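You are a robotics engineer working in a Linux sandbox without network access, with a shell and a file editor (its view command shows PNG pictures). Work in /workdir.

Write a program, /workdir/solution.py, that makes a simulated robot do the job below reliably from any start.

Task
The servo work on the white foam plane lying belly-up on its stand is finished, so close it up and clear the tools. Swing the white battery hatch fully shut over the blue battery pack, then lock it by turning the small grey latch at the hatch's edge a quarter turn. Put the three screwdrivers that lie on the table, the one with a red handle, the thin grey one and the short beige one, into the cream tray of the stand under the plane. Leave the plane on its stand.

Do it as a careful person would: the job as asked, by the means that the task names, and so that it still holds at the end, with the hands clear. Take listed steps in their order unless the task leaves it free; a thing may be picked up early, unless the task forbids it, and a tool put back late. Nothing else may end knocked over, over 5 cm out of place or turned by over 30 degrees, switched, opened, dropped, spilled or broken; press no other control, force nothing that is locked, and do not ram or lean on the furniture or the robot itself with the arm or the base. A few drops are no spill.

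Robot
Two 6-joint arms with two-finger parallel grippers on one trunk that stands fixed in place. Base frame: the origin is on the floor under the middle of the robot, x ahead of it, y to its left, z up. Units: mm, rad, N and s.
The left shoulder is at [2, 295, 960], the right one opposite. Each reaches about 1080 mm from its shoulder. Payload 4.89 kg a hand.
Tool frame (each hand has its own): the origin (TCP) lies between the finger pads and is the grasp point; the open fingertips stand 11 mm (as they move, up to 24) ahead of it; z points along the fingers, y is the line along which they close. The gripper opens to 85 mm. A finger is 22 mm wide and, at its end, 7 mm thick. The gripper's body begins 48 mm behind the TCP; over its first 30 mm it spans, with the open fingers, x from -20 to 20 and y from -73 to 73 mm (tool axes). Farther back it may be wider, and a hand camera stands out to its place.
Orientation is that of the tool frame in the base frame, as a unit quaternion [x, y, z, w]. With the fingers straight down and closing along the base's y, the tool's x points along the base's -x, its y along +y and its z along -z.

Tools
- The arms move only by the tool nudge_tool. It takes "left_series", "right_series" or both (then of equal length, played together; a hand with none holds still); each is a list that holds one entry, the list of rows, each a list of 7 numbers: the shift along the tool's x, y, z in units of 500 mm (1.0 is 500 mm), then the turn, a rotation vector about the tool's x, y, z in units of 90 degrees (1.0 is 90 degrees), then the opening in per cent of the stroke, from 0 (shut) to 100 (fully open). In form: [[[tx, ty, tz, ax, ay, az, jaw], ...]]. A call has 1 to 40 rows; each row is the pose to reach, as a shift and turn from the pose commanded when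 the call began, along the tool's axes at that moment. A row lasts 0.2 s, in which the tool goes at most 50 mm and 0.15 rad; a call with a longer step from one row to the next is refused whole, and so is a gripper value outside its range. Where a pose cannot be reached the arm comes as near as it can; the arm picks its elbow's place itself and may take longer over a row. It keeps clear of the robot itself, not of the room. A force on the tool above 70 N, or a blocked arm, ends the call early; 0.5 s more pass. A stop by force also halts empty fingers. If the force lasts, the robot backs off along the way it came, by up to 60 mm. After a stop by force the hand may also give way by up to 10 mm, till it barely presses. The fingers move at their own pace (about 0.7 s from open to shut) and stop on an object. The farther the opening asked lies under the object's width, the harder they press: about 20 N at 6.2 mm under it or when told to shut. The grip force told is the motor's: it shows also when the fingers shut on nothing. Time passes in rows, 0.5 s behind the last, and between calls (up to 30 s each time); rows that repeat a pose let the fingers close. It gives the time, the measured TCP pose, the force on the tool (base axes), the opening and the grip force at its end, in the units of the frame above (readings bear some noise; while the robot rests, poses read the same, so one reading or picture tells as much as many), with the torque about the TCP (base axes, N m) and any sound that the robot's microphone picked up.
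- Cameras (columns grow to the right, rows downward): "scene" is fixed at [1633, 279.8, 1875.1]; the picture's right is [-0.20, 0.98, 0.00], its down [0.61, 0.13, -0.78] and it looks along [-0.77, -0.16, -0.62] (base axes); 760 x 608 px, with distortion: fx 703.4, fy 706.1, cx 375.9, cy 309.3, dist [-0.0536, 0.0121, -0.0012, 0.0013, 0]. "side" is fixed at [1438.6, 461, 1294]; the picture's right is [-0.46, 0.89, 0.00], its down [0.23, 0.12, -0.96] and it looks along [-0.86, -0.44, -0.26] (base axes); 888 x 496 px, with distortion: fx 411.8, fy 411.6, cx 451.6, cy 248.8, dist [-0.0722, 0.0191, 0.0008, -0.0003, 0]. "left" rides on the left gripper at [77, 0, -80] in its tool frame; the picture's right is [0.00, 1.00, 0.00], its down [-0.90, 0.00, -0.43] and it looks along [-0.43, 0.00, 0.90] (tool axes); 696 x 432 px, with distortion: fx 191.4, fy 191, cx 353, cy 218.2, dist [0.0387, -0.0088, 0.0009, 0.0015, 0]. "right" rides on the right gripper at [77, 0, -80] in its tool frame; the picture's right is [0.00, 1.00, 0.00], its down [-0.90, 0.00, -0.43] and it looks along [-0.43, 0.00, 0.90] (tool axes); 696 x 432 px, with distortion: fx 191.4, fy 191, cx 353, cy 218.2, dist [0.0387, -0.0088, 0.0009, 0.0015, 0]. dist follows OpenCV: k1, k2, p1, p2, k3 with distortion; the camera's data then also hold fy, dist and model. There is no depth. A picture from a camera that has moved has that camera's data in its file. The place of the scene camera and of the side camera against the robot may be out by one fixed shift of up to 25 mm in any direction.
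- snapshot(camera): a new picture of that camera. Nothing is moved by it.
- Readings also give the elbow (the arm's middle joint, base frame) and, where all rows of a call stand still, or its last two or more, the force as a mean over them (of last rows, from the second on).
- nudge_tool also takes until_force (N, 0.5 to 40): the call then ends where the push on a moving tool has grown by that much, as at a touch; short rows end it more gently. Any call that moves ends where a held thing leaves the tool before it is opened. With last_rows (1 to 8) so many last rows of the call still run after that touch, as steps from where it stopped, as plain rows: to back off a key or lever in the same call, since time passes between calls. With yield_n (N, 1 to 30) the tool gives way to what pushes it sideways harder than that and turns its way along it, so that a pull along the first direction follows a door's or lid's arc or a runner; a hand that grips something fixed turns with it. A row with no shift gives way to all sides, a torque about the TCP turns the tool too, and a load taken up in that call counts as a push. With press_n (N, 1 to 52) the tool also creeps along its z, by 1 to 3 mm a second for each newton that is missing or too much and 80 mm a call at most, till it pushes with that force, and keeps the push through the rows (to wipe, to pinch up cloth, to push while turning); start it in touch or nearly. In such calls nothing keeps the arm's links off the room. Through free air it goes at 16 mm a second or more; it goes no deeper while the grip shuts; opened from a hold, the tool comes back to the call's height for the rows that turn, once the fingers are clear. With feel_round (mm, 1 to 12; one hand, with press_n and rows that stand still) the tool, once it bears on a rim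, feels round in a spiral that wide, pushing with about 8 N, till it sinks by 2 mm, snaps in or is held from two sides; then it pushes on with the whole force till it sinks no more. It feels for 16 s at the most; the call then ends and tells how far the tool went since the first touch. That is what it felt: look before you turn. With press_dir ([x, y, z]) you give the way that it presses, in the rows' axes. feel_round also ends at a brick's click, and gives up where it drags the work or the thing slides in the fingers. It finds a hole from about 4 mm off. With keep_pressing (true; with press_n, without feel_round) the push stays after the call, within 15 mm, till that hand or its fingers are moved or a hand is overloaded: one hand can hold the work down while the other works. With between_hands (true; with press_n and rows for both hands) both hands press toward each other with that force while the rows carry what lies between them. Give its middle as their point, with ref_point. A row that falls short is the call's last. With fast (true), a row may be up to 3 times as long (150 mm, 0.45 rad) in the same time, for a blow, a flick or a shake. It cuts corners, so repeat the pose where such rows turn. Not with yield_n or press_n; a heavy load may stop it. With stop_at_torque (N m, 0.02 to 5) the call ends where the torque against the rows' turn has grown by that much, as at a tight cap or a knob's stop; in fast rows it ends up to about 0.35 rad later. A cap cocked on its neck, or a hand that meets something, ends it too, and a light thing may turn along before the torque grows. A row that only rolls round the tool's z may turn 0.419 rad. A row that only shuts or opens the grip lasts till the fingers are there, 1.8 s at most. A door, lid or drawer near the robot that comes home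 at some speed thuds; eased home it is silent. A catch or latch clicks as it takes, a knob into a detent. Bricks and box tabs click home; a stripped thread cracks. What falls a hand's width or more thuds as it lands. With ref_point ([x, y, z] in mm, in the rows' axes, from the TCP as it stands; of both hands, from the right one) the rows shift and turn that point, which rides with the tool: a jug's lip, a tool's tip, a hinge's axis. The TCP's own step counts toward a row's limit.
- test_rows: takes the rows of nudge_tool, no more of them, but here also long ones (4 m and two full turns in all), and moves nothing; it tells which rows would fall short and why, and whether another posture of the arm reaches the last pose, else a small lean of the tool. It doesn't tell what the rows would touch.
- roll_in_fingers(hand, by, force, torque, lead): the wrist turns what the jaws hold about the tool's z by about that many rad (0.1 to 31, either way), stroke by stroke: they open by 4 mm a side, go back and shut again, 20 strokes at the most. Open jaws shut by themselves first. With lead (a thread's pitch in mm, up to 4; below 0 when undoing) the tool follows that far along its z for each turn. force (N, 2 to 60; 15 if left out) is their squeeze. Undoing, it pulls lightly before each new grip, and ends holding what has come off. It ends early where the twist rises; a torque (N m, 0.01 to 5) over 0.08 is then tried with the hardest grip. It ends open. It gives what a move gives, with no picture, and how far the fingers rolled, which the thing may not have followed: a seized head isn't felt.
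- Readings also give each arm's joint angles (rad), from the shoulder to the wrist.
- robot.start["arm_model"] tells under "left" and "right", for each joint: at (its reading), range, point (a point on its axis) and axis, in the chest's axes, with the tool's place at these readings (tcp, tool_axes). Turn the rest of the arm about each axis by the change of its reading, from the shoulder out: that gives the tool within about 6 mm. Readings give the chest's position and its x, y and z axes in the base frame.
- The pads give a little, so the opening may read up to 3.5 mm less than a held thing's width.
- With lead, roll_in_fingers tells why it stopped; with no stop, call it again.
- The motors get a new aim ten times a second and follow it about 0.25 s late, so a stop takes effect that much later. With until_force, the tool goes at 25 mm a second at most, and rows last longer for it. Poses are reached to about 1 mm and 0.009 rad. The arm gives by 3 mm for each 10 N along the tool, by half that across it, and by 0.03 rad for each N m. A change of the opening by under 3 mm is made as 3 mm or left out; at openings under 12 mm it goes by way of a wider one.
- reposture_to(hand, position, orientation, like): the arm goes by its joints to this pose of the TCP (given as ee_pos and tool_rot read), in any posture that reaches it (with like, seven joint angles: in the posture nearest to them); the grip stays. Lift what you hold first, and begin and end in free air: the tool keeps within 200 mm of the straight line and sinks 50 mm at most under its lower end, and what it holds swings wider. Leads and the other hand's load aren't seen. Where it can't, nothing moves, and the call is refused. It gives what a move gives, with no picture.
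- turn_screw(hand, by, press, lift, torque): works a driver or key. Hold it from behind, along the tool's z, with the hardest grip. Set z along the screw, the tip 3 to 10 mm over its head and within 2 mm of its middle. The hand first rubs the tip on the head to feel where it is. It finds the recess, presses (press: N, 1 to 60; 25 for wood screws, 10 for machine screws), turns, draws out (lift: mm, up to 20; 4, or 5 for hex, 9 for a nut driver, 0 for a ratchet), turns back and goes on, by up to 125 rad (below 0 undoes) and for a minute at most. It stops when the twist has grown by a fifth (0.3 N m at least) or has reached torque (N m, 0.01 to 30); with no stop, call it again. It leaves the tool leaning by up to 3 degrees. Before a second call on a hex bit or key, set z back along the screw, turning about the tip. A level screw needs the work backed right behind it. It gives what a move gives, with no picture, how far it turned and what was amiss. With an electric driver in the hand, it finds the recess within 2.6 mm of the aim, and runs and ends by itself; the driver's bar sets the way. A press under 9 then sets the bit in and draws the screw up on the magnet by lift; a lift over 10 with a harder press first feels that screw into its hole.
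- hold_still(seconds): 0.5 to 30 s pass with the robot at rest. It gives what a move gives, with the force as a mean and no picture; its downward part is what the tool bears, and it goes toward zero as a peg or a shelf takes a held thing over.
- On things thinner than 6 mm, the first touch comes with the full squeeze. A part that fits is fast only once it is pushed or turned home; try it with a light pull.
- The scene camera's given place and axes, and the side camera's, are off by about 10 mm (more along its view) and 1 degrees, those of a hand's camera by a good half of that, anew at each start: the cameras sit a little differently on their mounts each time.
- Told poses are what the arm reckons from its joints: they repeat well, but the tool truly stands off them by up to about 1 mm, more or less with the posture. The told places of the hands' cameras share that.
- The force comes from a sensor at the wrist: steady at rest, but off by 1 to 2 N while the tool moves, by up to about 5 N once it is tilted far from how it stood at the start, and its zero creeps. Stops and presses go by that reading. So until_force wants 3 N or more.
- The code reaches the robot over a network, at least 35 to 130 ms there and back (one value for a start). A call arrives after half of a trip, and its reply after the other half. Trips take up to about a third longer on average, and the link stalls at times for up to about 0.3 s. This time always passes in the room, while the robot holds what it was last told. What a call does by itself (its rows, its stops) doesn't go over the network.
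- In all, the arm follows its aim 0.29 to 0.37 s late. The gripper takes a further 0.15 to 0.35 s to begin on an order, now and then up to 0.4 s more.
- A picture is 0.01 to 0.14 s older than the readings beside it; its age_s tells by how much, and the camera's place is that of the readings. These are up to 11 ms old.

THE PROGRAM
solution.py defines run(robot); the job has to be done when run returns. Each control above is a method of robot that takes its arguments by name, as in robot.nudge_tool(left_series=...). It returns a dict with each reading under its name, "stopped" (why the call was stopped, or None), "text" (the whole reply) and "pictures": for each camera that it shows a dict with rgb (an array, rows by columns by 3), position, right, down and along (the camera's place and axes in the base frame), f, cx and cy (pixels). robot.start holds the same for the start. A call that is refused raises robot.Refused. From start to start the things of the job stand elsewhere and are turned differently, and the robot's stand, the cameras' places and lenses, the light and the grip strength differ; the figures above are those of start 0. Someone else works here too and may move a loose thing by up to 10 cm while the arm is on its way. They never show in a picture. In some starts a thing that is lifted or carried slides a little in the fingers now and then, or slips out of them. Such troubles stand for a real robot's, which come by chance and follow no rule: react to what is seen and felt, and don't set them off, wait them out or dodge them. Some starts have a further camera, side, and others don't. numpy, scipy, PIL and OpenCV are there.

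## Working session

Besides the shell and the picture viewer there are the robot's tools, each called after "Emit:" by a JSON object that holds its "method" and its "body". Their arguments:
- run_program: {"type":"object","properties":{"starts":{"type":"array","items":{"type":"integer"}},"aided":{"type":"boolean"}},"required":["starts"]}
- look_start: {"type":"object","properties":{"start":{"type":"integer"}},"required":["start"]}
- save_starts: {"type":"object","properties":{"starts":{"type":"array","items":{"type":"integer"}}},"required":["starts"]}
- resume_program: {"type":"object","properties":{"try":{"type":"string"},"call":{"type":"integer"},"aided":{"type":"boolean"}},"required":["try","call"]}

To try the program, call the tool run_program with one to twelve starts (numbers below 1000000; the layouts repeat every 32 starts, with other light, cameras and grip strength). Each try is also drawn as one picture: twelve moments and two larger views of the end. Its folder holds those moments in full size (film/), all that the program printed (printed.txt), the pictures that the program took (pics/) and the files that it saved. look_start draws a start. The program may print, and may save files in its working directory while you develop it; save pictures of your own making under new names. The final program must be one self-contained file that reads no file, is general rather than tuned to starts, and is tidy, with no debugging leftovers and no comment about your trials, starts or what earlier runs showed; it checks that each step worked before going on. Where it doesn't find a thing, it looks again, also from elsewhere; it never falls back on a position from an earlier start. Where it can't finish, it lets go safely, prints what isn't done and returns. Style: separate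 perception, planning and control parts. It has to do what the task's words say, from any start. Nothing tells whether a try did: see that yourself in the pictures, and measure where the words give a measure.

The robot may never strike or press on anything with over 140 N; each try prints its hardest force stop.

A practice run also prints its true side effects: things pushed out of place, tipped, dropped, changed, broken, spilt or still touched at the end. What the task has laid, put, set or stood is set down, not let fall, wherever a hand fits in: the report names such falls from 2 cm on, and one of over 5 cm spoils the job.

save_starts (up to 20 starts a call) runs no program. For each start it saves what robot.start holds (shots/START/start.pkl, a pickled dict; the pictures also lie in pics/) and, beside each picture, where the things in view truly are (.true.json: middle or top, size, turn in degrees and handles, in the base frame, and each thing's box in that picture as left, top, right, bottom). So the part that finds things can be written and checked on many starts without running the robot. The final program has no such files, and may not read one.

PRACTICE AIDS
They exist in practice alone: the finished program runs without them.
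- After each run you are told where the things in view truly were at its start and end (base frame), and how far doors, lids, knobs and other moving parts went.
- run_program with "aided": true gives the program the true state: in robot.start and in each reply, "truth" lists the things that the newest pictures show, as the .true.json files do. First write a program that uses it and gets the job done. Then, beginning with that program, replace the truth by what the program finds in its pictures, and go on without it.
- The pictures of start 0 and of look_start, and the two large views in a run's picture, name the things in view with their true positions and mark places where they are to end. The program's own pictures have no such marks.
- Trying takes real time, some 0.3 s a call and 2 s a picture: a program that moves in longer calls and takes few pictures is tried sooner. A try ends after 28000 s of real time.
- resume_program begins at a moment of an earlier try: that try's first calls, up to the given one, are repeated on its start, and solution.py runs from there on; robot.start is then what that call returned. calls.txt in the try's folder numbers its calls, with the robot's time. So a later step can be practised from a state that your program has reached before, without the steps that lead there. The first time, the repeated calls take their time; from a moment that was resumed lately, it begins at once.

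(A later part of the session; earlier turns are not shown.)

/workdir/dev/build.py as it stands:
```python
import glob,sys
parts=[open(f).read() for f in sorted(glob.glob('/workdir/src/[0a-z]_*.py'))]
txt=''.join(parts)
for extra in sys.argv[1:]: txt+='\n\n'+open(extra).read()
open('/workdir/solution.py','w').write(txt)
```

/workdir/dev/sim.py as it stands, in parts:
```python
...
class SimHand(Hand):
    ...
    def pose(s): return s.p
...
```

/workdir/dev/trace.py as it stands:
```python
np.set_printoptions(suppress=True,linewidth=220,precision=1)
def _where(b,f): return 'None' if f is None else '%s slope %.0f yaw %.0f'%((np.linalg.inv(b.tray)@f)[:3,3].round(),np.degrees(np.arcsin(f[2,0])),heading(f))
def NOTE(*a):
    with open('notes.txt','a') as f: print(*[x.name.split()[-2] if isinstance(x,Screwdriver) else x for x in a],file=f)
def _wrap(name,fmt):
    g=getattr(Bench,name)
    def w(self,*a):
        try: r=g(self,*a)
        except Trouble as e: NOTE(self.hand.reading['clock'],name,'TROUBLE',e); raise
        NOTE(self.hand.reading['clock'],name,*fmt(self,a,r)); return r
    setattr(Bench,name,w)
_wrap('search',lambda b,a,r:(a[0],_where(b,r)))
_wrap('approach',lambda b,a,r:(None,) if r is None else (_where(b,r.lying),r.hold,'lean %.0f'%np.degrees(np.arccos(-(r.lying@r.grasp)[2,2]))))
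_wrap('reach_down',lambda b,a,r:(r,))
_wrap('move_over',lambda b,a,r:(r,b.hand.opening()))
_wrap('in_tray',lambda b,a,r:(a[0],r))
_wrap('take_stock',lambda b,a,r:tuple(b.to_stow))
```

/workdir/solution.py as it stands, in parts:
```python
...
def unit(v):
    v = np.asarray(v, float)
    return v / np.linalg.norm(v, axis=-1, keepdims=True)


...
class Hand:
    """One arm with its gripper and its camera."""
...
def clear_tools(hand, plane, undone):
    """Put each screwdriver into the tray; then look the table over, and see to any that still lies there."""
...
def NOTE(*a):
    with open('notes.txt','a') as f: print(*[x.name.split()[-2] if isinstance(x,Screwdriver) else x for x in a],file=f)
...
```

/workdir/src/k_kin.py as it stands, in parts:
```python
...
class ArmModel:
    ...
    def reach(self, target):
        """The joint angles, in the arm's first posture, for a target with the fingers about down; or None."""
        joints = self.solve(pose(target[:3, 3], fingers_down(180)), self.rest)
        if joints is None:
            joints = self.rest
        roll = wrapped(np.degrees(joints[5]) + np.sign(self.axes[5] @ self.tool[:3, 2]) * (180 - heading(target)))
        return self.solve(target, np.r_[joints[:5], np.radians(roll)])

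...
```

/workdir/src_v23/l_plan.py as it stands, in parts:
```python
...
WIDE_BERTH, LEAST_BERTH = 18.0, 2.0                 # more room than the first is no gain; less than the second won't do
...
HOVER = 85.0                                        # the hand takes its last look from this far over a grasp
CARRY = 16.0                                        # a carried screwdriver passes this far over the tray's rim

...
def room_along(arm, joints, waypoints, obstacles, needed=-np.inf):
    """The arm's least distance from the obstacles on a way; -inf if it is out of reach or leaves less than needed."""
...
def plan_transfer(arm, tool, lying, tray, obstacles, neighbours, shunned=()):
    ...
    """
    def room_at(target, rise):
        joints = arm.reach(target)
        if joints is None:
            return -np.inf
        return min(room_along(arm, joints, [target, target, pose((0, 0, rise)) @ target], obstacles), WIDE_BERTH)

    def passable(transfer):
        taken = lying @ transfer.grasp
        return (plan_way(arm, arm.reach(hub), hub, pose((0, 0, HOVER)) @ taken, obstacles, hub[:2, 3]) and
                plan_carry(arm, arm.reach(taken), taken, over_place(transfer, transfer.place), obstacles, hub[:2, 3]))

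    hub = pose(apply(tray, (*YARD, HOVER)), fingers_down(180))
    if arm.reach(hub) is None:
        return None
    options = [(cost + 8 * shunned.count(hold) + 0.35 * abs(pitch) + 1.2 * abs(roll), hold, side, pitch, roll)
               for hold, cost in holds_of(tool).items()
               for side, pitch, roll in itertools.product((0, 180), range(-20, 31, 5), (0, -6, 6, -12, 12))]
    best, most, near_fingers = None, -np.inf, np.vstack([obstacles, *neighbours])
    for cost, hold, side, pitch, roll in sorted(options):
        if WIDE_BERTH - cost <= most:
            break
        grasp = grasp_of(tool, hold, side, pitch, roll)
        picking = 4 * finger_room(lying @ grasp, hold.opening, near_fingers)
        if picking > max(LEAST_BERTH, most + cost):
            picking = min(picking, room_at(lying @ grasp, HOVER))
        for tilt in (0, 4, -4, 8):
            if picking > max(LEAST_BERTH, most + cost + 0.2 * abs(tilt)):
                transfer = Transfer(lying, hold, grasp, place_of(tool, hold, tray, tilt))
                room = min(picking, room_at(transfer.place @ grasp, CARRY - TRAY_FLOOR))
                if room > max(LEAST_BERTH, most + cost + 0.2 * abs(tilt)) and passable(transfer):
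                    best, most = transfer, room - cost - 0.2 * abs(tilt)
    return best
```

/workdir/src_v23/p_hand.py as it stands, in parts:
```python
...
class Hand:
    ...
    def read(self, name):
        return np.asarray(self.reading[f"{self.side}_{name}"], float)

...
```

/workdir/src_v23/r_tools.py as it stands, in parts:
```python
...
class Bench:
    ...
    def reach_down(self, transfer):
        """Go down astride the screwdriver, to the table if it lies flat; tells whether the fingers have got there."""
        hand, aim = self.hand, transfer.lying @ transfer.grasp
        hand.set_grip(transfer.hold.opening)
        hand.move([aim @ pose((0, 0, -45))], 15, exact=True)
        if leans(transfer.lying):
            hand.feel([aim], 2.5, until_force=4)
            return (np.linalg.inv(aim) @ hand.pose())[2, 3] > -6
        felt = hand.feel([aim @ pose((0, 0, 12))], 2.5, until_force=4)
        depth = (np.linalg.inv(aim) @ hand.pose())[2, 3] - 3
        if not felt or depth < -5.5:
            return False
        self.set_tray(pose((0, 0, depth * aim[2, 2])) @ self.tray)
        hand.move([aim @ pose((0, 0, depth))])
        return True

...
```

```bash
cd /workdir; cat runs/023_start616/printed.txt; python3 - <<'E'
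s=open('src/l_plan.py').read()
s=s.replace("0.35 * abs(pitch) + 1.2 * abs(roll)","0.35 * abs(pitch) + 1.5 * abs(roll)")
s=s.replace('''    def room_at(target, rise):
        joints = arm.reach(target)
        if joints is None:
            return -np.inf
        return min(room_along(arm, joints, [target, target, pose((0, 0, rise)) @ target], obstacles), WIDE_BERTH)
''','''    def room_at(target, rise, *way_down):
        joints, way = arm.reach(target), [target, target, pose((0, 0, rise)) @ target, *way_down]
        return -np.inf if joints is None else min(room_along(arm, joints, way, obstacles), WIDE_BERTH)
''')
s=s.replace("picking = min(picking, room_at(lying @ grasp, HOVER))","picking = min(picking, room_at(lying @ grasp, HOVER, lying @ grasp @ LEAD_IN, lying @ grasp))")
s=s.replace("CARRY = 16.0 ","LEAD_IN = pose((0, 0, -45))                         # and comes to it along the fingers from here\nCARRY = 16.0 ")
open('src/l_plan.py','w').write(s)
s=open('src/r_tools.py').read()
s=s.replace("aim @ pose((0, 0, -45))","aim @ LEAD_IN")
open('src/r_tools.py','w').write(s)
E
cd dev; python3 sim.py > /tmp/sim_after.txt 2>&1; diff <(cut -d' ' -f1-20 /tmp/sim_before.txt) <(cut -d' ' -f1-20 /tmp/sim_after.txt); python3 simshift.py 12 b; python3 simshift.py 3 b;  python3 simshift.py 12 g
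```

```text
True
[]
12 short beige screwdriver [-125.82  198.58  -48.  ] 146.6 max time 6.7
       -225  -205  -185  -165  -145  -125  -105   -85   -65   -45   -25
  298                                  26                              
  278                17    17    17    17    17  Fthe  Fthe            
  258          17    17    17    17    17    17    17     8  Fthe      
  238          17    17    17    17    17    17    17    17    24      
  218          16    16    16    15    17    17    17    17    17      
  198    16     9     8    16    18    14     8     8     8    12    12
  178          11    16    16    16    18    16    25    17    17      
  158           6    13    14     6    20    20    19    19    20      
  138          11    17     7     8    15    24    23    26  Fthe      
  118              Fthe     2    13    15    20    16  Fthe            
   98                                  17                              
{'FAIL the arm has no room to take it'}
3 short beige screwdriver [-125.55  199.25  -48.  ] 146.6 max time 11.5
       -225  -205  -185  -165  -145  -125  -105   -85   -65   -45   -25
  299                                  11                              
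  279                17    17    17    17     8  Fthe  Fthe            
  259          17    17    17    17    17    17    17    18  Fthe      
  239          17    17    17    17    17    17    17    17    18      
  219          17    16    15     9    21    17    17    17     8      
  199     8     8     8     3    10    17    13    14    12    12     8
  179          20     3     3    10    12    16    20    20    17      
  159           5     3     3     7    18    16    18    18    16      
  139           7     5     7     8    16    18    18    14  Fthe      
  119              Fthe     2    15    17    10    11  Fthe            
   99                                  14                              
{'FAIL the arm has no room to take it'}
12 thin grey screwdriver [-47.95 267.5  -46.2 ] 146.6 max time 2.8
       -147  -127  -107   -87   -67   -47   -27    -7    12    32    52
  367                                  25                              
  347                25    25    25    25    25    25    25            
  327          25    25    25    25    25    25    25    25    25      
  307          25    25    25    25    25    25    25    25    25      
  287          25    25    25    25    25    25    25    25    21      
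  267    25    25    25    25    25    25    25    25    21    15    15
  247          14    25    25    25    25    25    23    15    15      
  227          24    13    25    25    25    25    20    15    14      
  207          24     5     7    14    14    14    14    14    10      
  187              Fthe    12    12    24    24    24    24            
  167                                Fthe                              
{'FAIL the arm has no room to take it'}
```

```bash
cd /workdir; cat > dev/res12.py <<'E'
def run(robot):
    _y=unit([43,248,6]); _x=unit([0.984,-0.1735,-0.047]); _z=unit(np.cross(_x,_y)); _x=np.cross(_y,_z)
    plane=pose([649.3,-89,1126],np.c_[_x,_y,_z])
    undone=[]; clear_tools(Hand(robot,'left'),plane,undone); print(undone)
E
python3 dev/build.py dev/trace.py dev/res12.py; python3 -m py_compile solution.py && echo ok
```

```text
ok
```

Emit:
{"method": "resume_program", "body": {"try": "024_start12", "call": 27, "aided": true}}

```text
start 12: the program ran to its end; ended at 222 s after 68 calls; force stops 0; side effects: none; picture: runs/025_start12/film.png
truly, at the start (base frame, mm): battery hatch middle [721.0, -140.0, 1166.0], turned to 80.0 degrees (shut 0.0, open 165.0); hatch latch middle [650.0, -86.0, 1131.0], turned to 90.0 degrees (shut 0.0, open 90.0); flat screwdriver middle [923.0, 283.0, 770.0], turned -130.0 degrees; parts tray middle [741.0, -72.0, 797.0], turned 168.0 degrees; fine screwdriver middle [716.0, 232.0, 768.0], turned 135.0 degrees; pocket screwdriver middle [640.0, 166.0, 766.0], turned 135.0 degrees; elevator link adjuster middle [246.0, -55.0, 1092.0], turned to 360.0 degrees (shut 0.0, open 1080.0); elevator middle [209.0, -11.0, 1068.0], turned to 3.0 degrees (shut 0.0, open 30.0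); right main wheel middle [646.0, 38.0, 1200.0], turned to -0.2 degrees (shut 0.0, open 360.0); rudder middle [181.0, -3.0, 976.0], turned to -3.0 degrees (shut 0.0, open 35.0)
truly, at the end (base frame, mm): battery hatch middle [721.0, -140.0, 1166.0], turned to 80.0 degrees (shut 0.0, open 165.0); hatch latch middle [650.0, -86.0, 1131.0], turned to 90.0 degrees (shut 0.0, open 90.0); flat screwdriver middle [676.0, 0.0, 798.0], turned -101.0 degrees; parts tray middle [740.0, -71.0, 797.0], turned 169.0 degrees; fine screwdriver middle [726.0, -7.0, 797.0], turned -102.0 degrees; pocket screwdriver middle [710.0, 26.0, 795.0], turned -101.0 degrees; left main wheel middle [603.0, -210.0, 1193.0], turned to -0.2 degrees (shut 0.0, open 360.0); right main wheel middle [646.0, 38.0, 1200.0], turned to -0.1 degrees (shut 0.0, open 360.0); elevator trim slider middle [942.0, 111.0, 815.0], slid to 0.0 (shut -9.0, open 9.0); foam trainer plane middle [589.0, -76.0, 1037.0], turned 170.0 degrees; elevator stick middle [960.0, 80.0, 831.0], turned to -0.0 degrees (shut 0.0, open 25.0); servo tester knob middle [890.0, 390.0, 785.0], turned to -120.0 degrees (shut -120.0, open 120.0); servo horn middle [849.0, 424.0, 788.0], turned to -45.0 degrees (shut 0.0, open 60.0); transmitter power switch middle [984.0, 124.0, 814.0], slid to 11.0 (shut 0.0, open 11.0); battery lead middle [768.0, -120.0, 1089.0]; servo tester middle [884.0, 396.0, 773.0], turned 135.0 degrees
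truly, parts that move: battery hatch turns from 0 (shut) to 165 (open) degrees: 80 at the start, 80 to 80 on the way, 80 at the end; hatch latch turns from 0 (shut) to 90 (open) degrees: 90 at the start, 90 to 90 on the way, 90 at the end; elevator link adjuster turns from 0 (shut) to 1080 (open) degrees: 360 at the start, 360 to 360 on the way, 360 at the end; elevator turns from 0 (shut) to 30 (open) degrees: 3 at the start, 3 to 3 on the way, 3 at the end; right main wheel turns from 0 (shut) to 360 (open) degrees: -0.2 at the start, -0.2 to -0.1 on the way, -0.1 at the end; rudder turns from 0 (shut) to 35 (open) degrees: -3 at the start, -3 to -3 on the way, -3 at the end; left main wheel turns from 0 (shut) to 360 (open) degrees: -0.2 at the start, -0.2 to -0.2 on the way, -0.2 at the end; elevator stick turns from 0 (shut) to 25 (open) degrees: -0 at the start, -0 to -0 on the way, -0 at the end
[]
```

```bash
cd /workdir; cat runs/025_start12/notes.txt
```

```text
66.2 search beige [-194.  130.  -48.] slope 0 yaw 141
80.5 approach [-194.  129.  -48.] slope 0 yaw 140 Hold(along=9, width=13.0, opening=29.0) lean 26
92.3 reach_down True
112.2 move_over True 12.9
123.5 in_tray beige True
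123.5 search grey [-48. 267. -46.] slope 0 yaw 135
133.5 approach [-49. 268. -46.] slope 0 yaw 134 Hold(along=0, width=16.6, opening=32.6) lean 5
145.2 reach_down True
164.8 move_over True 17.8
172.1 in_tray grey True
172.1 search red [128. 418. -44.] slope 0 yaw -131
176.0 approach [127. 417. -44.] slope 0 yaw -130 Hold(along=-9, width=20.0, opening=36.0) lean 0
186.4 reach_down True
204.4 move_over True 21.7
211.9 in_tray red True
221.5 take_stock
```

View /workdir/runs/025_start12/film.png

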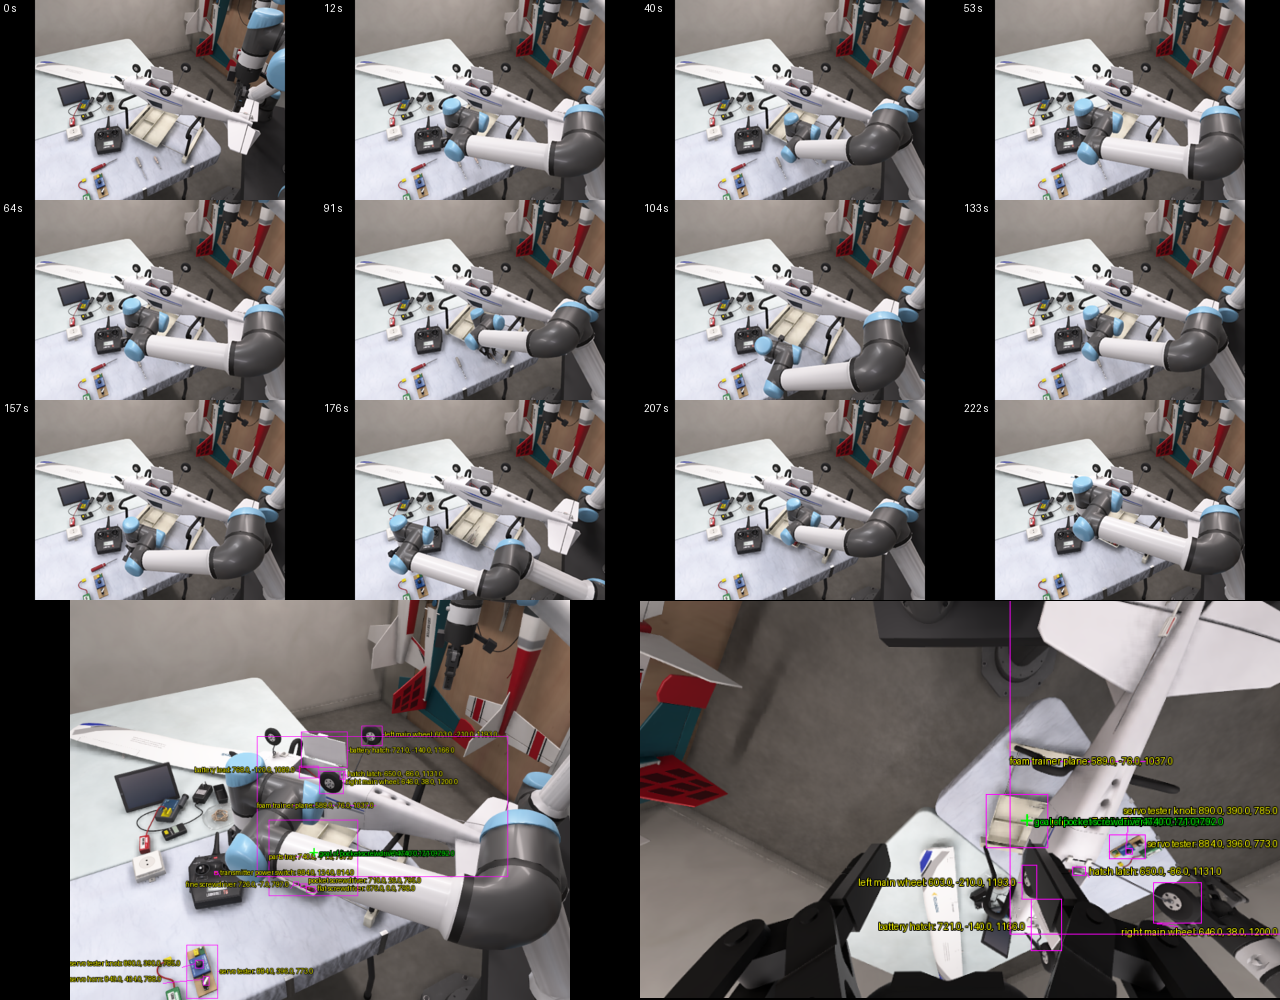

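```bash
cd /workdir; python3 dev/build.py; python3 -m py_compile solution.py && echo compiled; grep -c "ONCE\|NOTE\|truth\|open(" solution.py; awk 'length>120' solution.py | wc -l; wc -l solution.py; python3 -m pyflakes solution.py 2>&1 | head; cp solution.py /tmp/solution_v26.py; rm -rf src_v26; cp -r src src_v26
```

```text
compiled
0
0
1300 solution.py
python3.13: No module named pyflakes
```

Emit:
{"method": "run_program", "body": {"starts": [2016,2051,2086,2121,2156,2190,2225,2260,2295,2330,2365,2398]}}

```text
start 2016: the program ran to its end; ended at 296 s after 127 calls; force stops 0; side effects: none; picture: runs/026_start2016/film.png
truly, at the start (base frame, mm): battery hatch middle [721.0, -140.0, 1166.0], turned to 80.0 degrees (shut 0.0, open 165.0); hatch latch middle [650.0, -86.0, 1131.0], turned to 90.0 degrees (shut 0.0, open 90.0); flat screwdriver middle [758.0, 361.0, 770.0], turned 117.0 degrees; parts tray middle [741.0, -72.0, 797.0], turned 168.0 degrees; fine screwdriver middle [716.0, 232.0, 768.0], turned 135.0 degrees; pocket screwdriver middle [640.0, 166.0, 766.0], turned 135.0 degrees; elevator link adjuster middle [246.0, -55.0, 1092.0], turned to 360.0 degrees (shut 0.0, open 1080.0); left main wheel middle [603.0, -210.0, 1194.0], turned to -0.2 degrees (shut 0.0, open 360.0); elevator middle [209.0, -11.0, 1068.0], turned to 3.0 degrees (shut 0.0, open 30.0); rudder link adjuster middle [255.0, 10.0, 1033.0], turned to -360.0 degrees (shut 0.0, open 1080.0); right main wheel middle [646.0, 38.0, 1200.0], turned to -0.2 degrees (shut 0.0, open 360.0); foam trainer plane middle [589.0, -76.0, 1037.0], turned 170.0 degrees; battery strap middle [692.0, -115.0, 1086.0], its own corners [[696.0, -130.0, 1064.0], [680.0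, -127.0, 1065.0], [688.0, -88.0, 1090.0], [704.0, -91.0, 1089.0]], 79% lying open; rudder middle [181.0, -3.0, 976.0], turned to -3.0 degrees (shut 0.0, open 35.0); hook-and-loop tab middle [698.0, -79.0, 1087.0], turned 170.0 degrees; battery pack middle [694.0, -108.0, 1074.0], turned 170.0 degrees
truly, at the end (base frame, mm): battery hatch middle [726.0, -100.0, 1121.0], turned to -0.0 degrees (shut 0.0, open 165.0); hatch latch middle [653.0, -90.0, 1131.0], turned to 0.3 degrees (shut 0.0, open 90.0); flat screwdriver middle [679.0, -2.0, 798.0], turned -102.0 degrees; parts tray middle [740.0, -71.0, 797.0], turned 169.0 degrees; fine screwdriver middle [726.0, -8.0, 797.0], turned -102.0 degrees; pocket screwdriver middle [712.0, 15.0, 795.0], turned -102.0 degrees; left main wheel middle [603.0, -211.0, 1193.0], turned to -0.1 degrees (shut 0.0, open 360.0); right main wheel middle [646.0, 38.0, 1200.0], turned to -0.1 degrees (shut 0.0, open 360.0); hook-and-loop tab middle [698.0, -79.0, 1087.0], turned 170.0 degrees; elevator trim slider middle [942.0, 111.0, 815.0], slid to 0.0 (shut -9.0, open 9.0); foam trainer plane middle [589.0, -76.0, 1037.0], turned 170.0 degrees; elevator stick middle [960.0, 80.0, 831.0], turned to -0.0 degrees (shut 0.0, open 25.0); battery pack middle [694.0, -108.0, 1074.0], turned 170.0 degrees; servo tester knob middle [890.0, 390.0, 785.0], turned to -120.0 degrees (shut -120.0, open 120.0); servo horn middle [849.0, 424.0, 788.0], turned to -45.0 degrees (shut 0.0, open 60.0); transmitter power switch middle [984.0, 124.0, 814.0], slid to 11.0 (shut 0.0, open 11.0)
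truly, parts that move: battery hatch turns from 0 (shut) to 165 (open) degrees: 80 at the start, -0 to 80 on the way, -0 at the end; hatch latch turns from 0 (shut) to 90 (open) degrees: 90 at the start, 0.3 to 90 on the way, 0.3 at the end; elevator link adjuster turns from 0 (shut) to 1080 (open) degrees: 360 at the start, 360 to 360 on the way, 360 at the end; left main wheel turns from 0 (shut) to 360 (open) degrees: -0.2 at the start, -0.2 to -0.1 on the way, -0.1 at the end; elevator turns from 0 (shut) to 30 (open) degrees: 3 at the start, 3 to 3.4 on the way, 3.4 at the end; rudder link adjuster turns from 0 (shut) to 1080 (open) degrees: -360 at the start, -360 to -360 on the way, -360 at the end; right main wheel turns from 0 (shut) to 360 (open) degrees: -0.2 at the start, -0.2 to -0.1 on the way, -0.1 at the end; rudder turns from 0 (shut) to 35 (open) degrees: -3 at the start, -3 to -3 on the way, -3 at the end
The hatch is shut and locked, and the three screwdrivers lie in the tray.

start 2051: the program ran to its end; ended at 298 s after 124 calls; force stops 0; side effects: none; picture: runs/026_start2051/film.png
truly, at the start (base frame, mm): battery hatch middle [686.0, -105.0, 1166.0], turned to 80.0 degrees (shut 0.0, open 165.0); hatch latch middle [615.0, -51.0, 1131.0], turned to 90.0 degrees (shut 0.0, open 90.0); flat screwdriver middle [761.0, 363.0, 770.0], turned 95.0 degrees; parts tray middle [705.0, -36.0, 797.0], turned 168.0 degrees; fine screwdriver middle [681.0, 267.0, 768.0], turned 135.0 degrees; pocket screwdriver middle [605.0, 202.0, 766.0], turned 135.0 degrees; left main wheel middle [567.0, -175.0, 1194.0], turned to -0.2 degrees (shut 0.0, open 360.0); elevator link adjuster middle [211.0, -20.0, 1092.0], turned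 to 360.0 degrees (shut 0.0, open 1080.0); right main wheel middle [611.0, 73.0, 1200.0], turned to -0.2 degrees (shut 0.0, open 360.0); elevator middle [173.0, 25.0, 1068.0], turned to 3.0 degrees (shut 0.0, open 30.0); rudder link adjuster middle [219.0, 45.0, 1033.0], turned to -360.0 degrees (shut 0.0, open 1080.0); foam trainer plane middle [554.0, -41.0, 1037.0], turned 170.0 degrees; battery strap middle [656.0, -80.0, 1086.0], its own corners [[661.0, -94.0, 1064.0], [645.0, -92.0, 1065.0], [653.0, -53.0, 1090.0], [669.0, -56.0, 1089.0]], 79% lying open; battery pack middle [659.0, -72.0, 1074.0], turned 170.0 degrees; battery lead middle [732.0, -85.0, 1089.0]; rudder middle [146.0, 33.0, 976.0], turned to -3.0 degrees (shut 0.0, open 35.0)
truly, at the end (base frame, mm): battery hatch middle [690.0, -65.0, 1121.0], turned to -0.0 degrees (shut 0.0, open 165.0); hatch latch middle [616.0, -55.0, 1131.0], turned to 0.9 degrees (shut 0.0, open 90.0); flat screwdriver middle [641.0, 35.0, 798.0], turned -102.0 degrees; parts tray middle [703.0, -35.0, 797.0], turned 169.0 degrees; fine screwdriver middle [691.0, 28.0, 797.0], turned -101.0 degrees; pocket screwdriver middle [676.0, 51.0, 795.0], turned -101.0 degrees; left main wheel middle [566.0, -176.0, 1193.0], turned to 0.1 degrees (shut 0.0, open 360.0); right main wheel middle [610.0, 73.0, 1200.0], turned to 0.1 degrees (shut 0.0, open 360.0); elevator trim slider middle [907.0, 146.0, 815.0], slid to 0.0 (shut -9.0, open 9.0); foam trainer plane middle [552.0, -40.0, 1037.0], turned 170.0 degrees; elevator stick middle [925.0, 115.0, 831.0], turned to -0.0 degrees (shut 0.0, open 25.0); servo tester knob middle [855.0, 425.0, 785.0], turned to -120.0 degrees (shut -120.0, open 120.0); servo horn middle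 [813.0, 459.0, 788.0], turned to -45.0 degrees (shut 0.0, open 60.0); transmitter power switch middle [949.0, 159.0, 814.0], slid to 11.0 (shut 0.0, open 11.0); servo tester middle [849.0, 431.0, 773.0], turned 135.0 degrees; aileron gimbal middle [925.0, 115.0, 802.0], turned to 0.0 degrees (shut 0.0, open 25.0)
truly, parts that move: battery hatch turns from 0 (shut) to 165 (open) degrees: 80 at the start, -0 to 80 on the way, -0 at the end; hatch latch turns from 0 (shut) to 90 (open) degrees: 90 at the start, 0.9 to 90 on the way, 0.9 at the end; left main wheel turns from 0 (shut) to 360 (open) degrees: -0.2 at the start, -0.2 to 0.1 on the way, 0.1 at the end; elevator link adjuster turns from 0 (shut) to 1080 (open) degrees: 360 at the start, 360 to 360 on the way, 360 at the end; right main wheel turns from 0 (shut) to 360 (open) degrees: -0.2 at the start, -0.2 to 0.1 on the way, 0.1 at the end; elevator turns from 0 (shut) to 30 (open) degrees: 3 at the start, 3 to 3.4 on the way, 3.4 at the end; rudder link adjuster turns from 0 (shut) to 1080 (open) degrees: -360 at the start, -360 to -360 on the way, -360 at the end; rudder turns from 0 (shut) to 35 (open) degrees: -3 at the start, -3 to -3 on the way, -3 at the end
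The hatch is shut and locked, and the three screwdrivers lie in the tray.

start 2086: the program ran to its end; ended at 245 s after 107 calls; force stops 0; side effects: none; picture: runs/026_start2086/film.png
truly, at the start (base frame, mm): battery hatch middle [721.0, -140.0, 1166.0], turned to 80.0 degrees (shut 0.0, open 165.0); hatch latch middle [650.0, -86.0, 1131.0], turned to 90.0 degrees (shut 0.0, open 90.0); flat screwdriver middle [836.0, 278.0, 770.0], turned 6.0 degrees; parts tray middle [741.0, -72.0, 797.0], turned 168.0 degrees; fine screwdriver middle [716.0, 232.0, 768.0], turned 135.0 degrees; pocket screwdriver middle [640.0, 166.0, 766.0], turned 135.0 degrees; elevator link adjuster middle [246.0, -55.0, 1092.0], turned to 360.0 degrees (shut 0.0, open 1080.0); left main wheel middle [603.0, -210.0, 1194.0], turned to -0.2 degrees (shut 0.0, open 360.0); right main wheel middle [646.0, 38.0, 1200.0], turned to -0.2 degrees (shut 0.0, open 360.0); elevator middle [209.0, -11.0, 1068.0], turned to 3.0 degrees (shut 0.0, open 30.0); rudder link adjuster middle [255.0, 10.0, 1033.0], turned to -360.0 degrees (shut 0.0, open 1080.0); foam trainer plane middle [589.0, -76.0, 1037.0], turned 170.0 degrees; rudder middle [181.0, -3.0, 976.0], turned to -3.0 degrees (shut 0.0, open 35.0); battery strap middle [692.0, -115.0, 1086.0], its own corners [[696.0, -130.0, 1064.0], [680.0, -127.0, 1065.0], [688.0, -88.0, 1090.0], [704.0, -91.0, 1089.0]], 79% lying open; battery pack middle [694.0, -108.0, 1074.0], turned 170.0 degrees
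truly, at the end (base frame, mm): battery hatch middle [726.0, -100.0, 1121.0], turned to -0.0 degrees (shut 0.0, open 165.0); hatch latch middle [652.0, -90.0, 1131.0], turned to 0.3 degrees (shut 0.0, open 90.0); flat screwdriver middle [680.0, -2.0, 798.0], turned -102.0 degrees; parts tray middle [741.0, -71.0, 797.0], turned 168.0 degrees; fine screwdriver middle [729.0, -8.0, 797.0], turned -101.0 degrees; pocket screwdriver middle [706.0, 16.0, 795.0], turned -106.0 degrees; left main wheel middle [603.0, -211.0, 1193.0], turned to -0.1 degrees (shut 0.0, open 360.0); right main wheel middle [646.0, 38.0, 1200.0], turned to -0.0 degrees (shut 0.0, open 360.0); elevator trim slider middle [942.0, 111.0, 815.0], slid to 0.0 (shut -9.0, open 9.0); foam trainer plane middle [589.0, -76.0, 1037.0], turned 170.0 degrees; elevator stick middle [960.0, 80.0, 831.0], turned to -0.0 degrees (shut 0.0, open 25.0); servo tester knob middle [890.0, 390.0, 785.0], turned to -120.0 degrees (shut -120.0, open 120.0); servo horn middle [849.0, 424.0, 788.0], turned to -45.0 degrees (shut 0.0, open 60.0); transmitter power switch middle [984.0, 124.0, 814.0], slid to 11.0 (shut 0.0, open 11.0); servo tester middle [884.0, 396.0, 773.0], turned 135.0 degrees; aileron gimbal middle [960.0, 80.0, 802.0], turned to 0.0 degrees (shut 0.0, open 25.0)
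truly, parts that move: battery hatch turns from 0 (shut) to 165 (open) degrees: 80 at the start, -0 to 80 on the way, -0 at the end; hatch latch turns from 0 (shut) to 90 (open) degrees: 90 at the start, 0.3 to 90 on the way, 0.3 at the end; elevator link adjuster turns from 0 (shut) to 1080 (open) degrees: 360 at the start, 360 to 360 on the way, 360 at the end; left main wheel turns from 0 (shut) to 360 (open) degrees: -0.2 at the start, -0.2 to -0.1 on the way, -0.1 at the end; right main wheel turns from 0 (shut) to 360 (open) degrees: -0.2 at the start, -0.2 to -0 on the way, -0 at the end; elevator turns from 0 (shut) to 30 (open) degrees: 3 at the start, 3 to 3.4 on the way, 3.4 at the end; rudder link adjuster turns from 0 (shut) to 1080 (open) degrees: -360 at the start, -360 to -360 on the way, -360 at the end; rudder turns from 0 (shut) to 35 (open) degrees: -3 at the start, -3 to -3 on the way, -3 at the end
The hatch is shut and locked, and the three screwdrivers lie in the tray.

start 2121: the program ran to its end; ended at 290 s after 125 calls; force stops 0; side effects: none; picture: runs/026_start2121/film.png
truly, at the start (base frame, mm): battery hatch middle [721.0, -140.0, 1166.0], turned to 80.0 degrees (shut 0.0, open 165.0); hatch latch middle [650.0, -86.0, 1131.0], turned to 90.0 degrees (shut 0.0, open 90.0); flat screwdriver middle [780.0, 337.0, 770.0], turned 97.0 degrees; parts tray middle [741.0, -72.0, 797.0], turned 168.0 degrees; fine screwdriver middle [716.0, 232.0, 768.0], turned 135.0 degrees; pocket screwdriver middle [640.0, 166.0, 766.0], turned 135.0 degrees; left main wheel middle [603.0, -210.0, 1194.0], turned to -0.2 degrees (shut 0.0, open 360.0); elevator link adjuster middle [246.0, -55.0, 1092.0], turned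 to 360.0 degrees (shut 0.0, open 1080.0); elevator middle [209.0, -11.0, 1068.0], turned to 3.0 degrees (shut 0.0, open 30.0); right main wheel middle [646.0, 38.0, 1200.0], turned to -0.2 degrees (shut 0.0, open 360.0); rudder link adjuster middle [255.0, 10.0, 1033.0], turned to -360.0 degrees (shut 0.0, open 1080.0); foam trainer plane middle [589.0, -76.0, 1037.0], turned 170.0 degrees; battery strap middle [692.0, -115.0, 1086.0], its own corners [[696.0, -130.0, 1064.0], [680.0, -127.0, 1065.0], [688.0, -88.0, 1090.0], [704.0, -91.0, 1089.0]], 79% lying open; hook-and-loop tab middle [698.0, -79.0, 1087.0], turned 170.0 degrees; battery pack middle [694.0, -108.0, 1074.0], turned 170.0 degrees; rudder middle [181.0, -3.0, 976.0], turned to -3.0 degrees (shut 0.0, open 35.0)
truly, at the end (base frame, mm): battery hatch middle [727.0, -101.0, 1121.0], turned to -0.0 degrees (shut 0.0, open 165.0); hatch latch middle [653.0, -90.0, 1131.0], turned to 0.4 degrees (shut 0.0, open 90.0); flat screwdriver middle [678.0, 0.0, 798.0], turned -102.0 degrees; parts tray middle [739.0, -70.0, 797.0], turned 169.0 degrees; fine screwdriver middle [728.0, -7.0, 797.0], turned -101.0 degrees; pocket screwdriver middle [716.0, 15.0, 795.0], turned -102.0 degrees; left main wheel middle [603.0, -211.0, 1193.0], turned to -0.1 degrees (shut 0.0, open 360.0); right main wheel middle [647.0, 38.0, 1200.0], turned to -0.1 degrees (shut 0.0, open 360.0); elevator trim slider middle [942.0, 111.0, 815.0], slid to 0.0 (shut -9.0, open 9.0); foam trainer plane middle [590.0, -76.0, 1037.0], turned 170.0 degrees; elevator stick middle [960.0, 80.0, 831.0], turned to -0.0 degrees (shut 0.0, open 25.0); servo tester knob middle [890.0, 390.0, 785.0], turned to -120.0 degrees (shut -120.0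, open 120.0); servo horn middle [849.0, 424.0, 788.0], turned to -45.0 degrees (shut 0.0, open 60.0); transmitter power switch middle [984.0, 124.0, 814.0], slid to 11.0 (shut 0.0, open 11.0); servo tester middle [884.0, 396.0, 773.0], turned 135.0 degrees; aileron gimbal middle [960.0, 80.0, 802.0], turned to 0.0 degrees (shut 0.0, open 25.0)
truly, parts that move: battery hatch turns from 0 (shut) to 165 (open) degrees: 80 at the start, -0 to 80 on the way, -0 at the end; hatch latch turns from 0 (shut) to 90 (open) degrees: 90 at the start, 0.4 to 90 on the way, 0.4 at the end; left main wheel turns from 0 (shut) to 360 (open) degrees: -0.2 at the start, -0.2 to -0.1 on the way, -0.1 at the end; elevator link adjuster turns from 0 (shut) to 1080 (open) degrees: 360 at the start, 360 to 360 on the way, 360 at the end; elevator turns from 0 (shut) to 30 (open) degrees: 3 at the start, 3 to 3.4 on the way, 3.4 at the end; right main wheel turns from 0 (shut) to 360 (open) degrees: -0.2 at the start, -0.2 to -0.1 on the way, -0.1 at the end; rudder link adjuster turns from 0 (shut) to 1080 (open) degrees: -360 at the start, -360 to -360 on the way, -360 at the end; rudder turns from 0 (shut) to 35 (open) degrees: -3 at the start, -3 to -3 on the way, -3 at the end
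The hatch is shut and locked, and the three screwdrivers lie in the tray.

start 2156: the program ran to its end; ended at 293 s after 127 calls; force stops 0; side effects: none; picture: runs/026_start2156/film.png
truly, at the start (base frame, mm): battery hatch middle [721.0, -140.0, 1166.0], turned to 80.0 degrees (shut 0.0, open 165.0); hatch latch middle [650.0, -86.0, 1131.0], turned to 90.0 degrees (shut 0.0, open 90.0); flat screwdriver middle [923.0, 283.0, 770.0], turned -130.0 degrees; parts tray middle [741.0, -72.0, 797.0], turned 168.0 degrees; fine screwdriver middle [716.0, 232.0, 768.0], turned 135.0 degrees; pocket screwdriver middle [640.0, 166.0, 766.0], turned 135.0 degrees; left main wheel middle [603.0, -210.0, 1194.0], turned to -0.2 degrees (shut 0.0, open 360.0); elevator link adjuster middle [246.0, -55.0, 1092.0], turned to 360.0 degrees (shut 0.0, open 1080.0); right main wheel middle [646.0, 38.0, 1200.0], turned to -0.2 degrees (shut 0.0, open 360.0); elevator middle [209.0, -11.0, 1068.0], turned to 3.0 degrees (shut 0.0, open 30.0); rudder link adjuster middle [255.0, 10.0, 1033.0], turned to -360.0 degrees (shut 0.0, open 1080.0); foam trainer plane middle [589.0, -76.0, 1037.0], turned 170.0 degrees; battery strap middle [692.0, -115.0, 1086.0], its own corners [[696.0, -130.0, 1064.0], [680.0, -127.0, 1065.0], [688.0, -88.0, 1090.0], [704.0, -91.0, 1089.0]], 79% lying open; battery pack middle [694.0, -108.0, 1074.0], turned 170.0 degrees; rudder middle [181.0, -3.0, 976.0], turned to -3.0 degrees (shut 0.0, open 35.0)
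truly, at the end (base frame, mm): battery hatch middle [726.0, -100.0, 1121.0], turned to -0.0 degrees (shut 0.0, open 165.0); hatch latch middle [652.0, -90.0, 1131.0], turned to 0.3 degrees (shut 0.0, open 90.0); flat screwdriver middle [680.0, -1.0, 798.0], turned -101.0 degrees; parts tray middle [739.0, -71.0, 797.0], turned 169.0 degrees; fine screwdriver middle [726.0, -7.0, 797.0], turned -101.0 degrees; pocket screwdriver middle [711.0, 24.0, 795.0], turned -101.0 degrees; left main wheel middle [603.0, -210.0, 1193.0], turned to -0.1 degrees (shut 0.0, open 360.0); right main wheel middle [646.0, 38.0, 1200.0], turned to -0.1 degrees (shut 0.0, open 360.0); elevator trim slider middle [942.0, 111.0, 815.0], slid to 0.0 (shut -9.0, open 9.0); foam trainer plane middle [589.0, -76.0, 1037.0], turned 170.0 degrees; elevator stick middle [960.0, 80.0, 831.0], turned to -0.0 degrees (shut 0.0, open 25.0); servo tester knob middle [890.0, 390.0, 785.0], turned to -120.0 degrees (shut -120.0, open 120.0); servo horn middle [849.0, 424.0, 788.0], turned to -45.0 degrees (shut 0.0, open 60.0); transmitter power switch middle [984.0, 124.0, 814.0], slid to 11.0 (shut 0.0, open 11.0); servo tester middle [884.0, 396.0, 773.0], turned 135.0 degrees; aileron gimbal middle [960.0, 80.0, 802.0], turned to 0.0 degrees (shut 0.0, open 25.0)
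truly, parts that move: battery hatch turns from 0 (shut) to 165 (open) degrees: 80 at the start, -0 to 80 on the way, -0 at the end; hatch latch turns from 0 (shut) to 90 (open) degrees: 90 at the start, 0.3 to 90 on the way, 0.3 at the end; left main wheel turns from 0 (shut) to 360 (open) degrees: -0.2 at the start, -0.2 to -0.1 on the way, -0.1 at the end; elevator link adjuster turns from 0 (shut) to 1080 (open) degrees: 360 at the start, 360 to 360 on the way, 360 at the end; right main wheel turns from 0 (shut) to 360 (open) degrees: -0.2 at the start, -0.2 to -0.1 on the way, -0.1 at the end; elevator turns from 0 (shut) to 30 (open) degrees: 3 at the start, 3 to 3.4 on the way, 3.4 at the end; rudder link adjuster turns from 0 (shut) to 1080 (open) degrees: -360 at the start, -360 to -360 on the way, -360 at the end; rudder turns from 0 (shut) to 35 (open) degrees: -3 at the start, -3 to -3 on the way, -3 at the end
The hatch is shut and locked, and the three screwdrivers lie in the tray.

start 2190: the program ran to its end; ended at 329 s after 151 calls; force stops 0; side effects: none; picture: runs/026_start2190/film.png
truly, at the start (base frame, mm): battery hatch middle [686.0, -105.0, 1166.0], turned to 80.0 degrees (shut 0.0, open 165.0); hatch latch middle [615.0, -51.0, 1131.0], turned to 90.0 degrees (shut 0.0, open 90.0); flat screwdriver middle [754.0, 426.0, 770.0], turned -28.0 degrees; parts tray middle [705.0, -36.0, 797.0], turned 168.0 degrees; fine screwdriver middle [681.0, 267.0, 768.0], turned 135.0 degrees; pocket screwdriver middle [605.0, 202.0, 766.0], turned 135.0 degrees; left main wheel middle [567.0, -175.0, 1194.0], turned to -0.2 degrees (shut 0.0, open 360.0); elevator link adjuster middle [211.0, -20.0, 1092.0], turned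 to 360.0 degrees (shut 0.0, open 1080.0); right main wheel middle [611.0, 73.0, 1200.0], turned to -0.2 degrees (shut 0.0, open 360.0); elevator middle [173.0, 25.0, 1068.0], turned to 3.0 degrees (shut 0.0, open 30.0); foam trainer plane middle [554.0, -41.0, 1037.0], turned 170.0 degrees; battery strap middle [656.0, -80.0, 1086.0], its own corners [[661.0, -94.0, 1064.0], [645.0, -92.0, 1065.0], [653.0, -53.0, 1090.0], [669.0, -56.0, 1089.0]], 79% lying open; hook-and-loop tab middle [663.0, -44.0, 1087.0], turned 170.0 degrees; battery pack middle [659.0, -72.0, 1074.0], turned 170.0 degrees; rudder middle [146.0, 33.0, 976.0], turned to -3.0 degrees (shut 0.0, open 35.0); battery lead middle [732.0, -85.0, 1089.0]
truly, at the end (base frame, mm): battery hatch middle [691.0, -65.0, 1121.0], turned to -0.0 degrees (shut 0.0, open 165.0); hatch latch middle [617.0, -55.0, 1131.0], turned to 0.6 degrees (shut 0.0, open 90.0); flat screwdriver middle [645.0, 34.0, 798.0], turned -101.0 degrees; parts tray middle [704.0, -35.0, 797.0], turned 169.0 degrees; fine screwdriver middle [692.0, 28.0, 797.0], turned -101.0 degrees; pocket screwdriver middle [610.0, 121.0, 766.0], turned 135.0 degrees; left main wheel middle [567.0, -175.0, 1193.0], turned to -0.1 degrees (shut 0.0, open 360.0); right main wheel middle [611.0, 73.0, 1200.0], turned to -0.1 degrees (shut 0.0, open 360.0); elevator trim slider middle [907.0, 146.0, 815.0], slid to 0.0 (shut -9.0, open 9.0); foam trainer plane middle [554.0, -41.0, 1037.0], turned 170.0 degrees; elevator stick middle [925.0, 115.0, 831.0], turned to -0.0 degrees (shut 0.0, open 25.0); servo tester knob middle [855.0, 425.0, 785.0], turned to -120.0 degrees (shut -120.0, open 120.0); servo horn middle [813.0, 459.0, 788.0], turned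 to -45.0 degrees (shut 0.0, open 60.0); transmitter power switch middle [949.0, 159.0, 814.0], slid to 11.0 (shut 0.0, open 11.0); battery strap middle [656.0, -80.0, 1085.0], its own corners [[661.0, -94.0, 1064.0], [645.0, -92.0, 1064.0], [653.0, -53.0, 1090.0], [669.0, -56.0, 1089.0]], 79% lying open; servo tester middle [849.0, 431.0, 773.0], turned 135.0 degrees
truly, parts that move: battery hatch turns from 0 (shut) to 165 (open) degrees: 80 at the start, -0 to 80 on the way, -0 at the end; hatch latch turns from 0 (shut) to 90 (open) degrees: 90 at the start, 0.6 to 90 on the way, 0.6 at the end; left main wheel turns from 0 (shut) to 360 (open) degrees: -0.2 at the start, -0.2 to -0.1 on the way, -0.1 at the end; elevator link adjuster turns from 0 (shut) to 1080 (open) degrees: 360 at the start, 360 to 360 on the way, 360 at the end; right main wheel turns from 0 (shut) to 360 (open) degrees: -0.2 at the start, -0.2 to -0.1 on the way, -0.1 at the end; elevator turns from 0 (shut) to 30 (open) degrees: 3 at the start, 3 to 3.4 on the way, 3.4 at the end; rudder turns from 0 (shut) to 35 (open) degrees: -3 at the start, -3 to -3 on the way, -3 at the end; nose wheel turns from 0 (shut) to 360 (open) degrees: -0.2 at the start, -0.2 to -0.1 on the way, -0.1 at the end
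Not done: putting the short beige screwdriver into the tray: it was not found

start 2225: the program ran to its end; ended at 247 s after 109 calls; force stops 0; side effects: none; picture: runs/026_start2225/film.png
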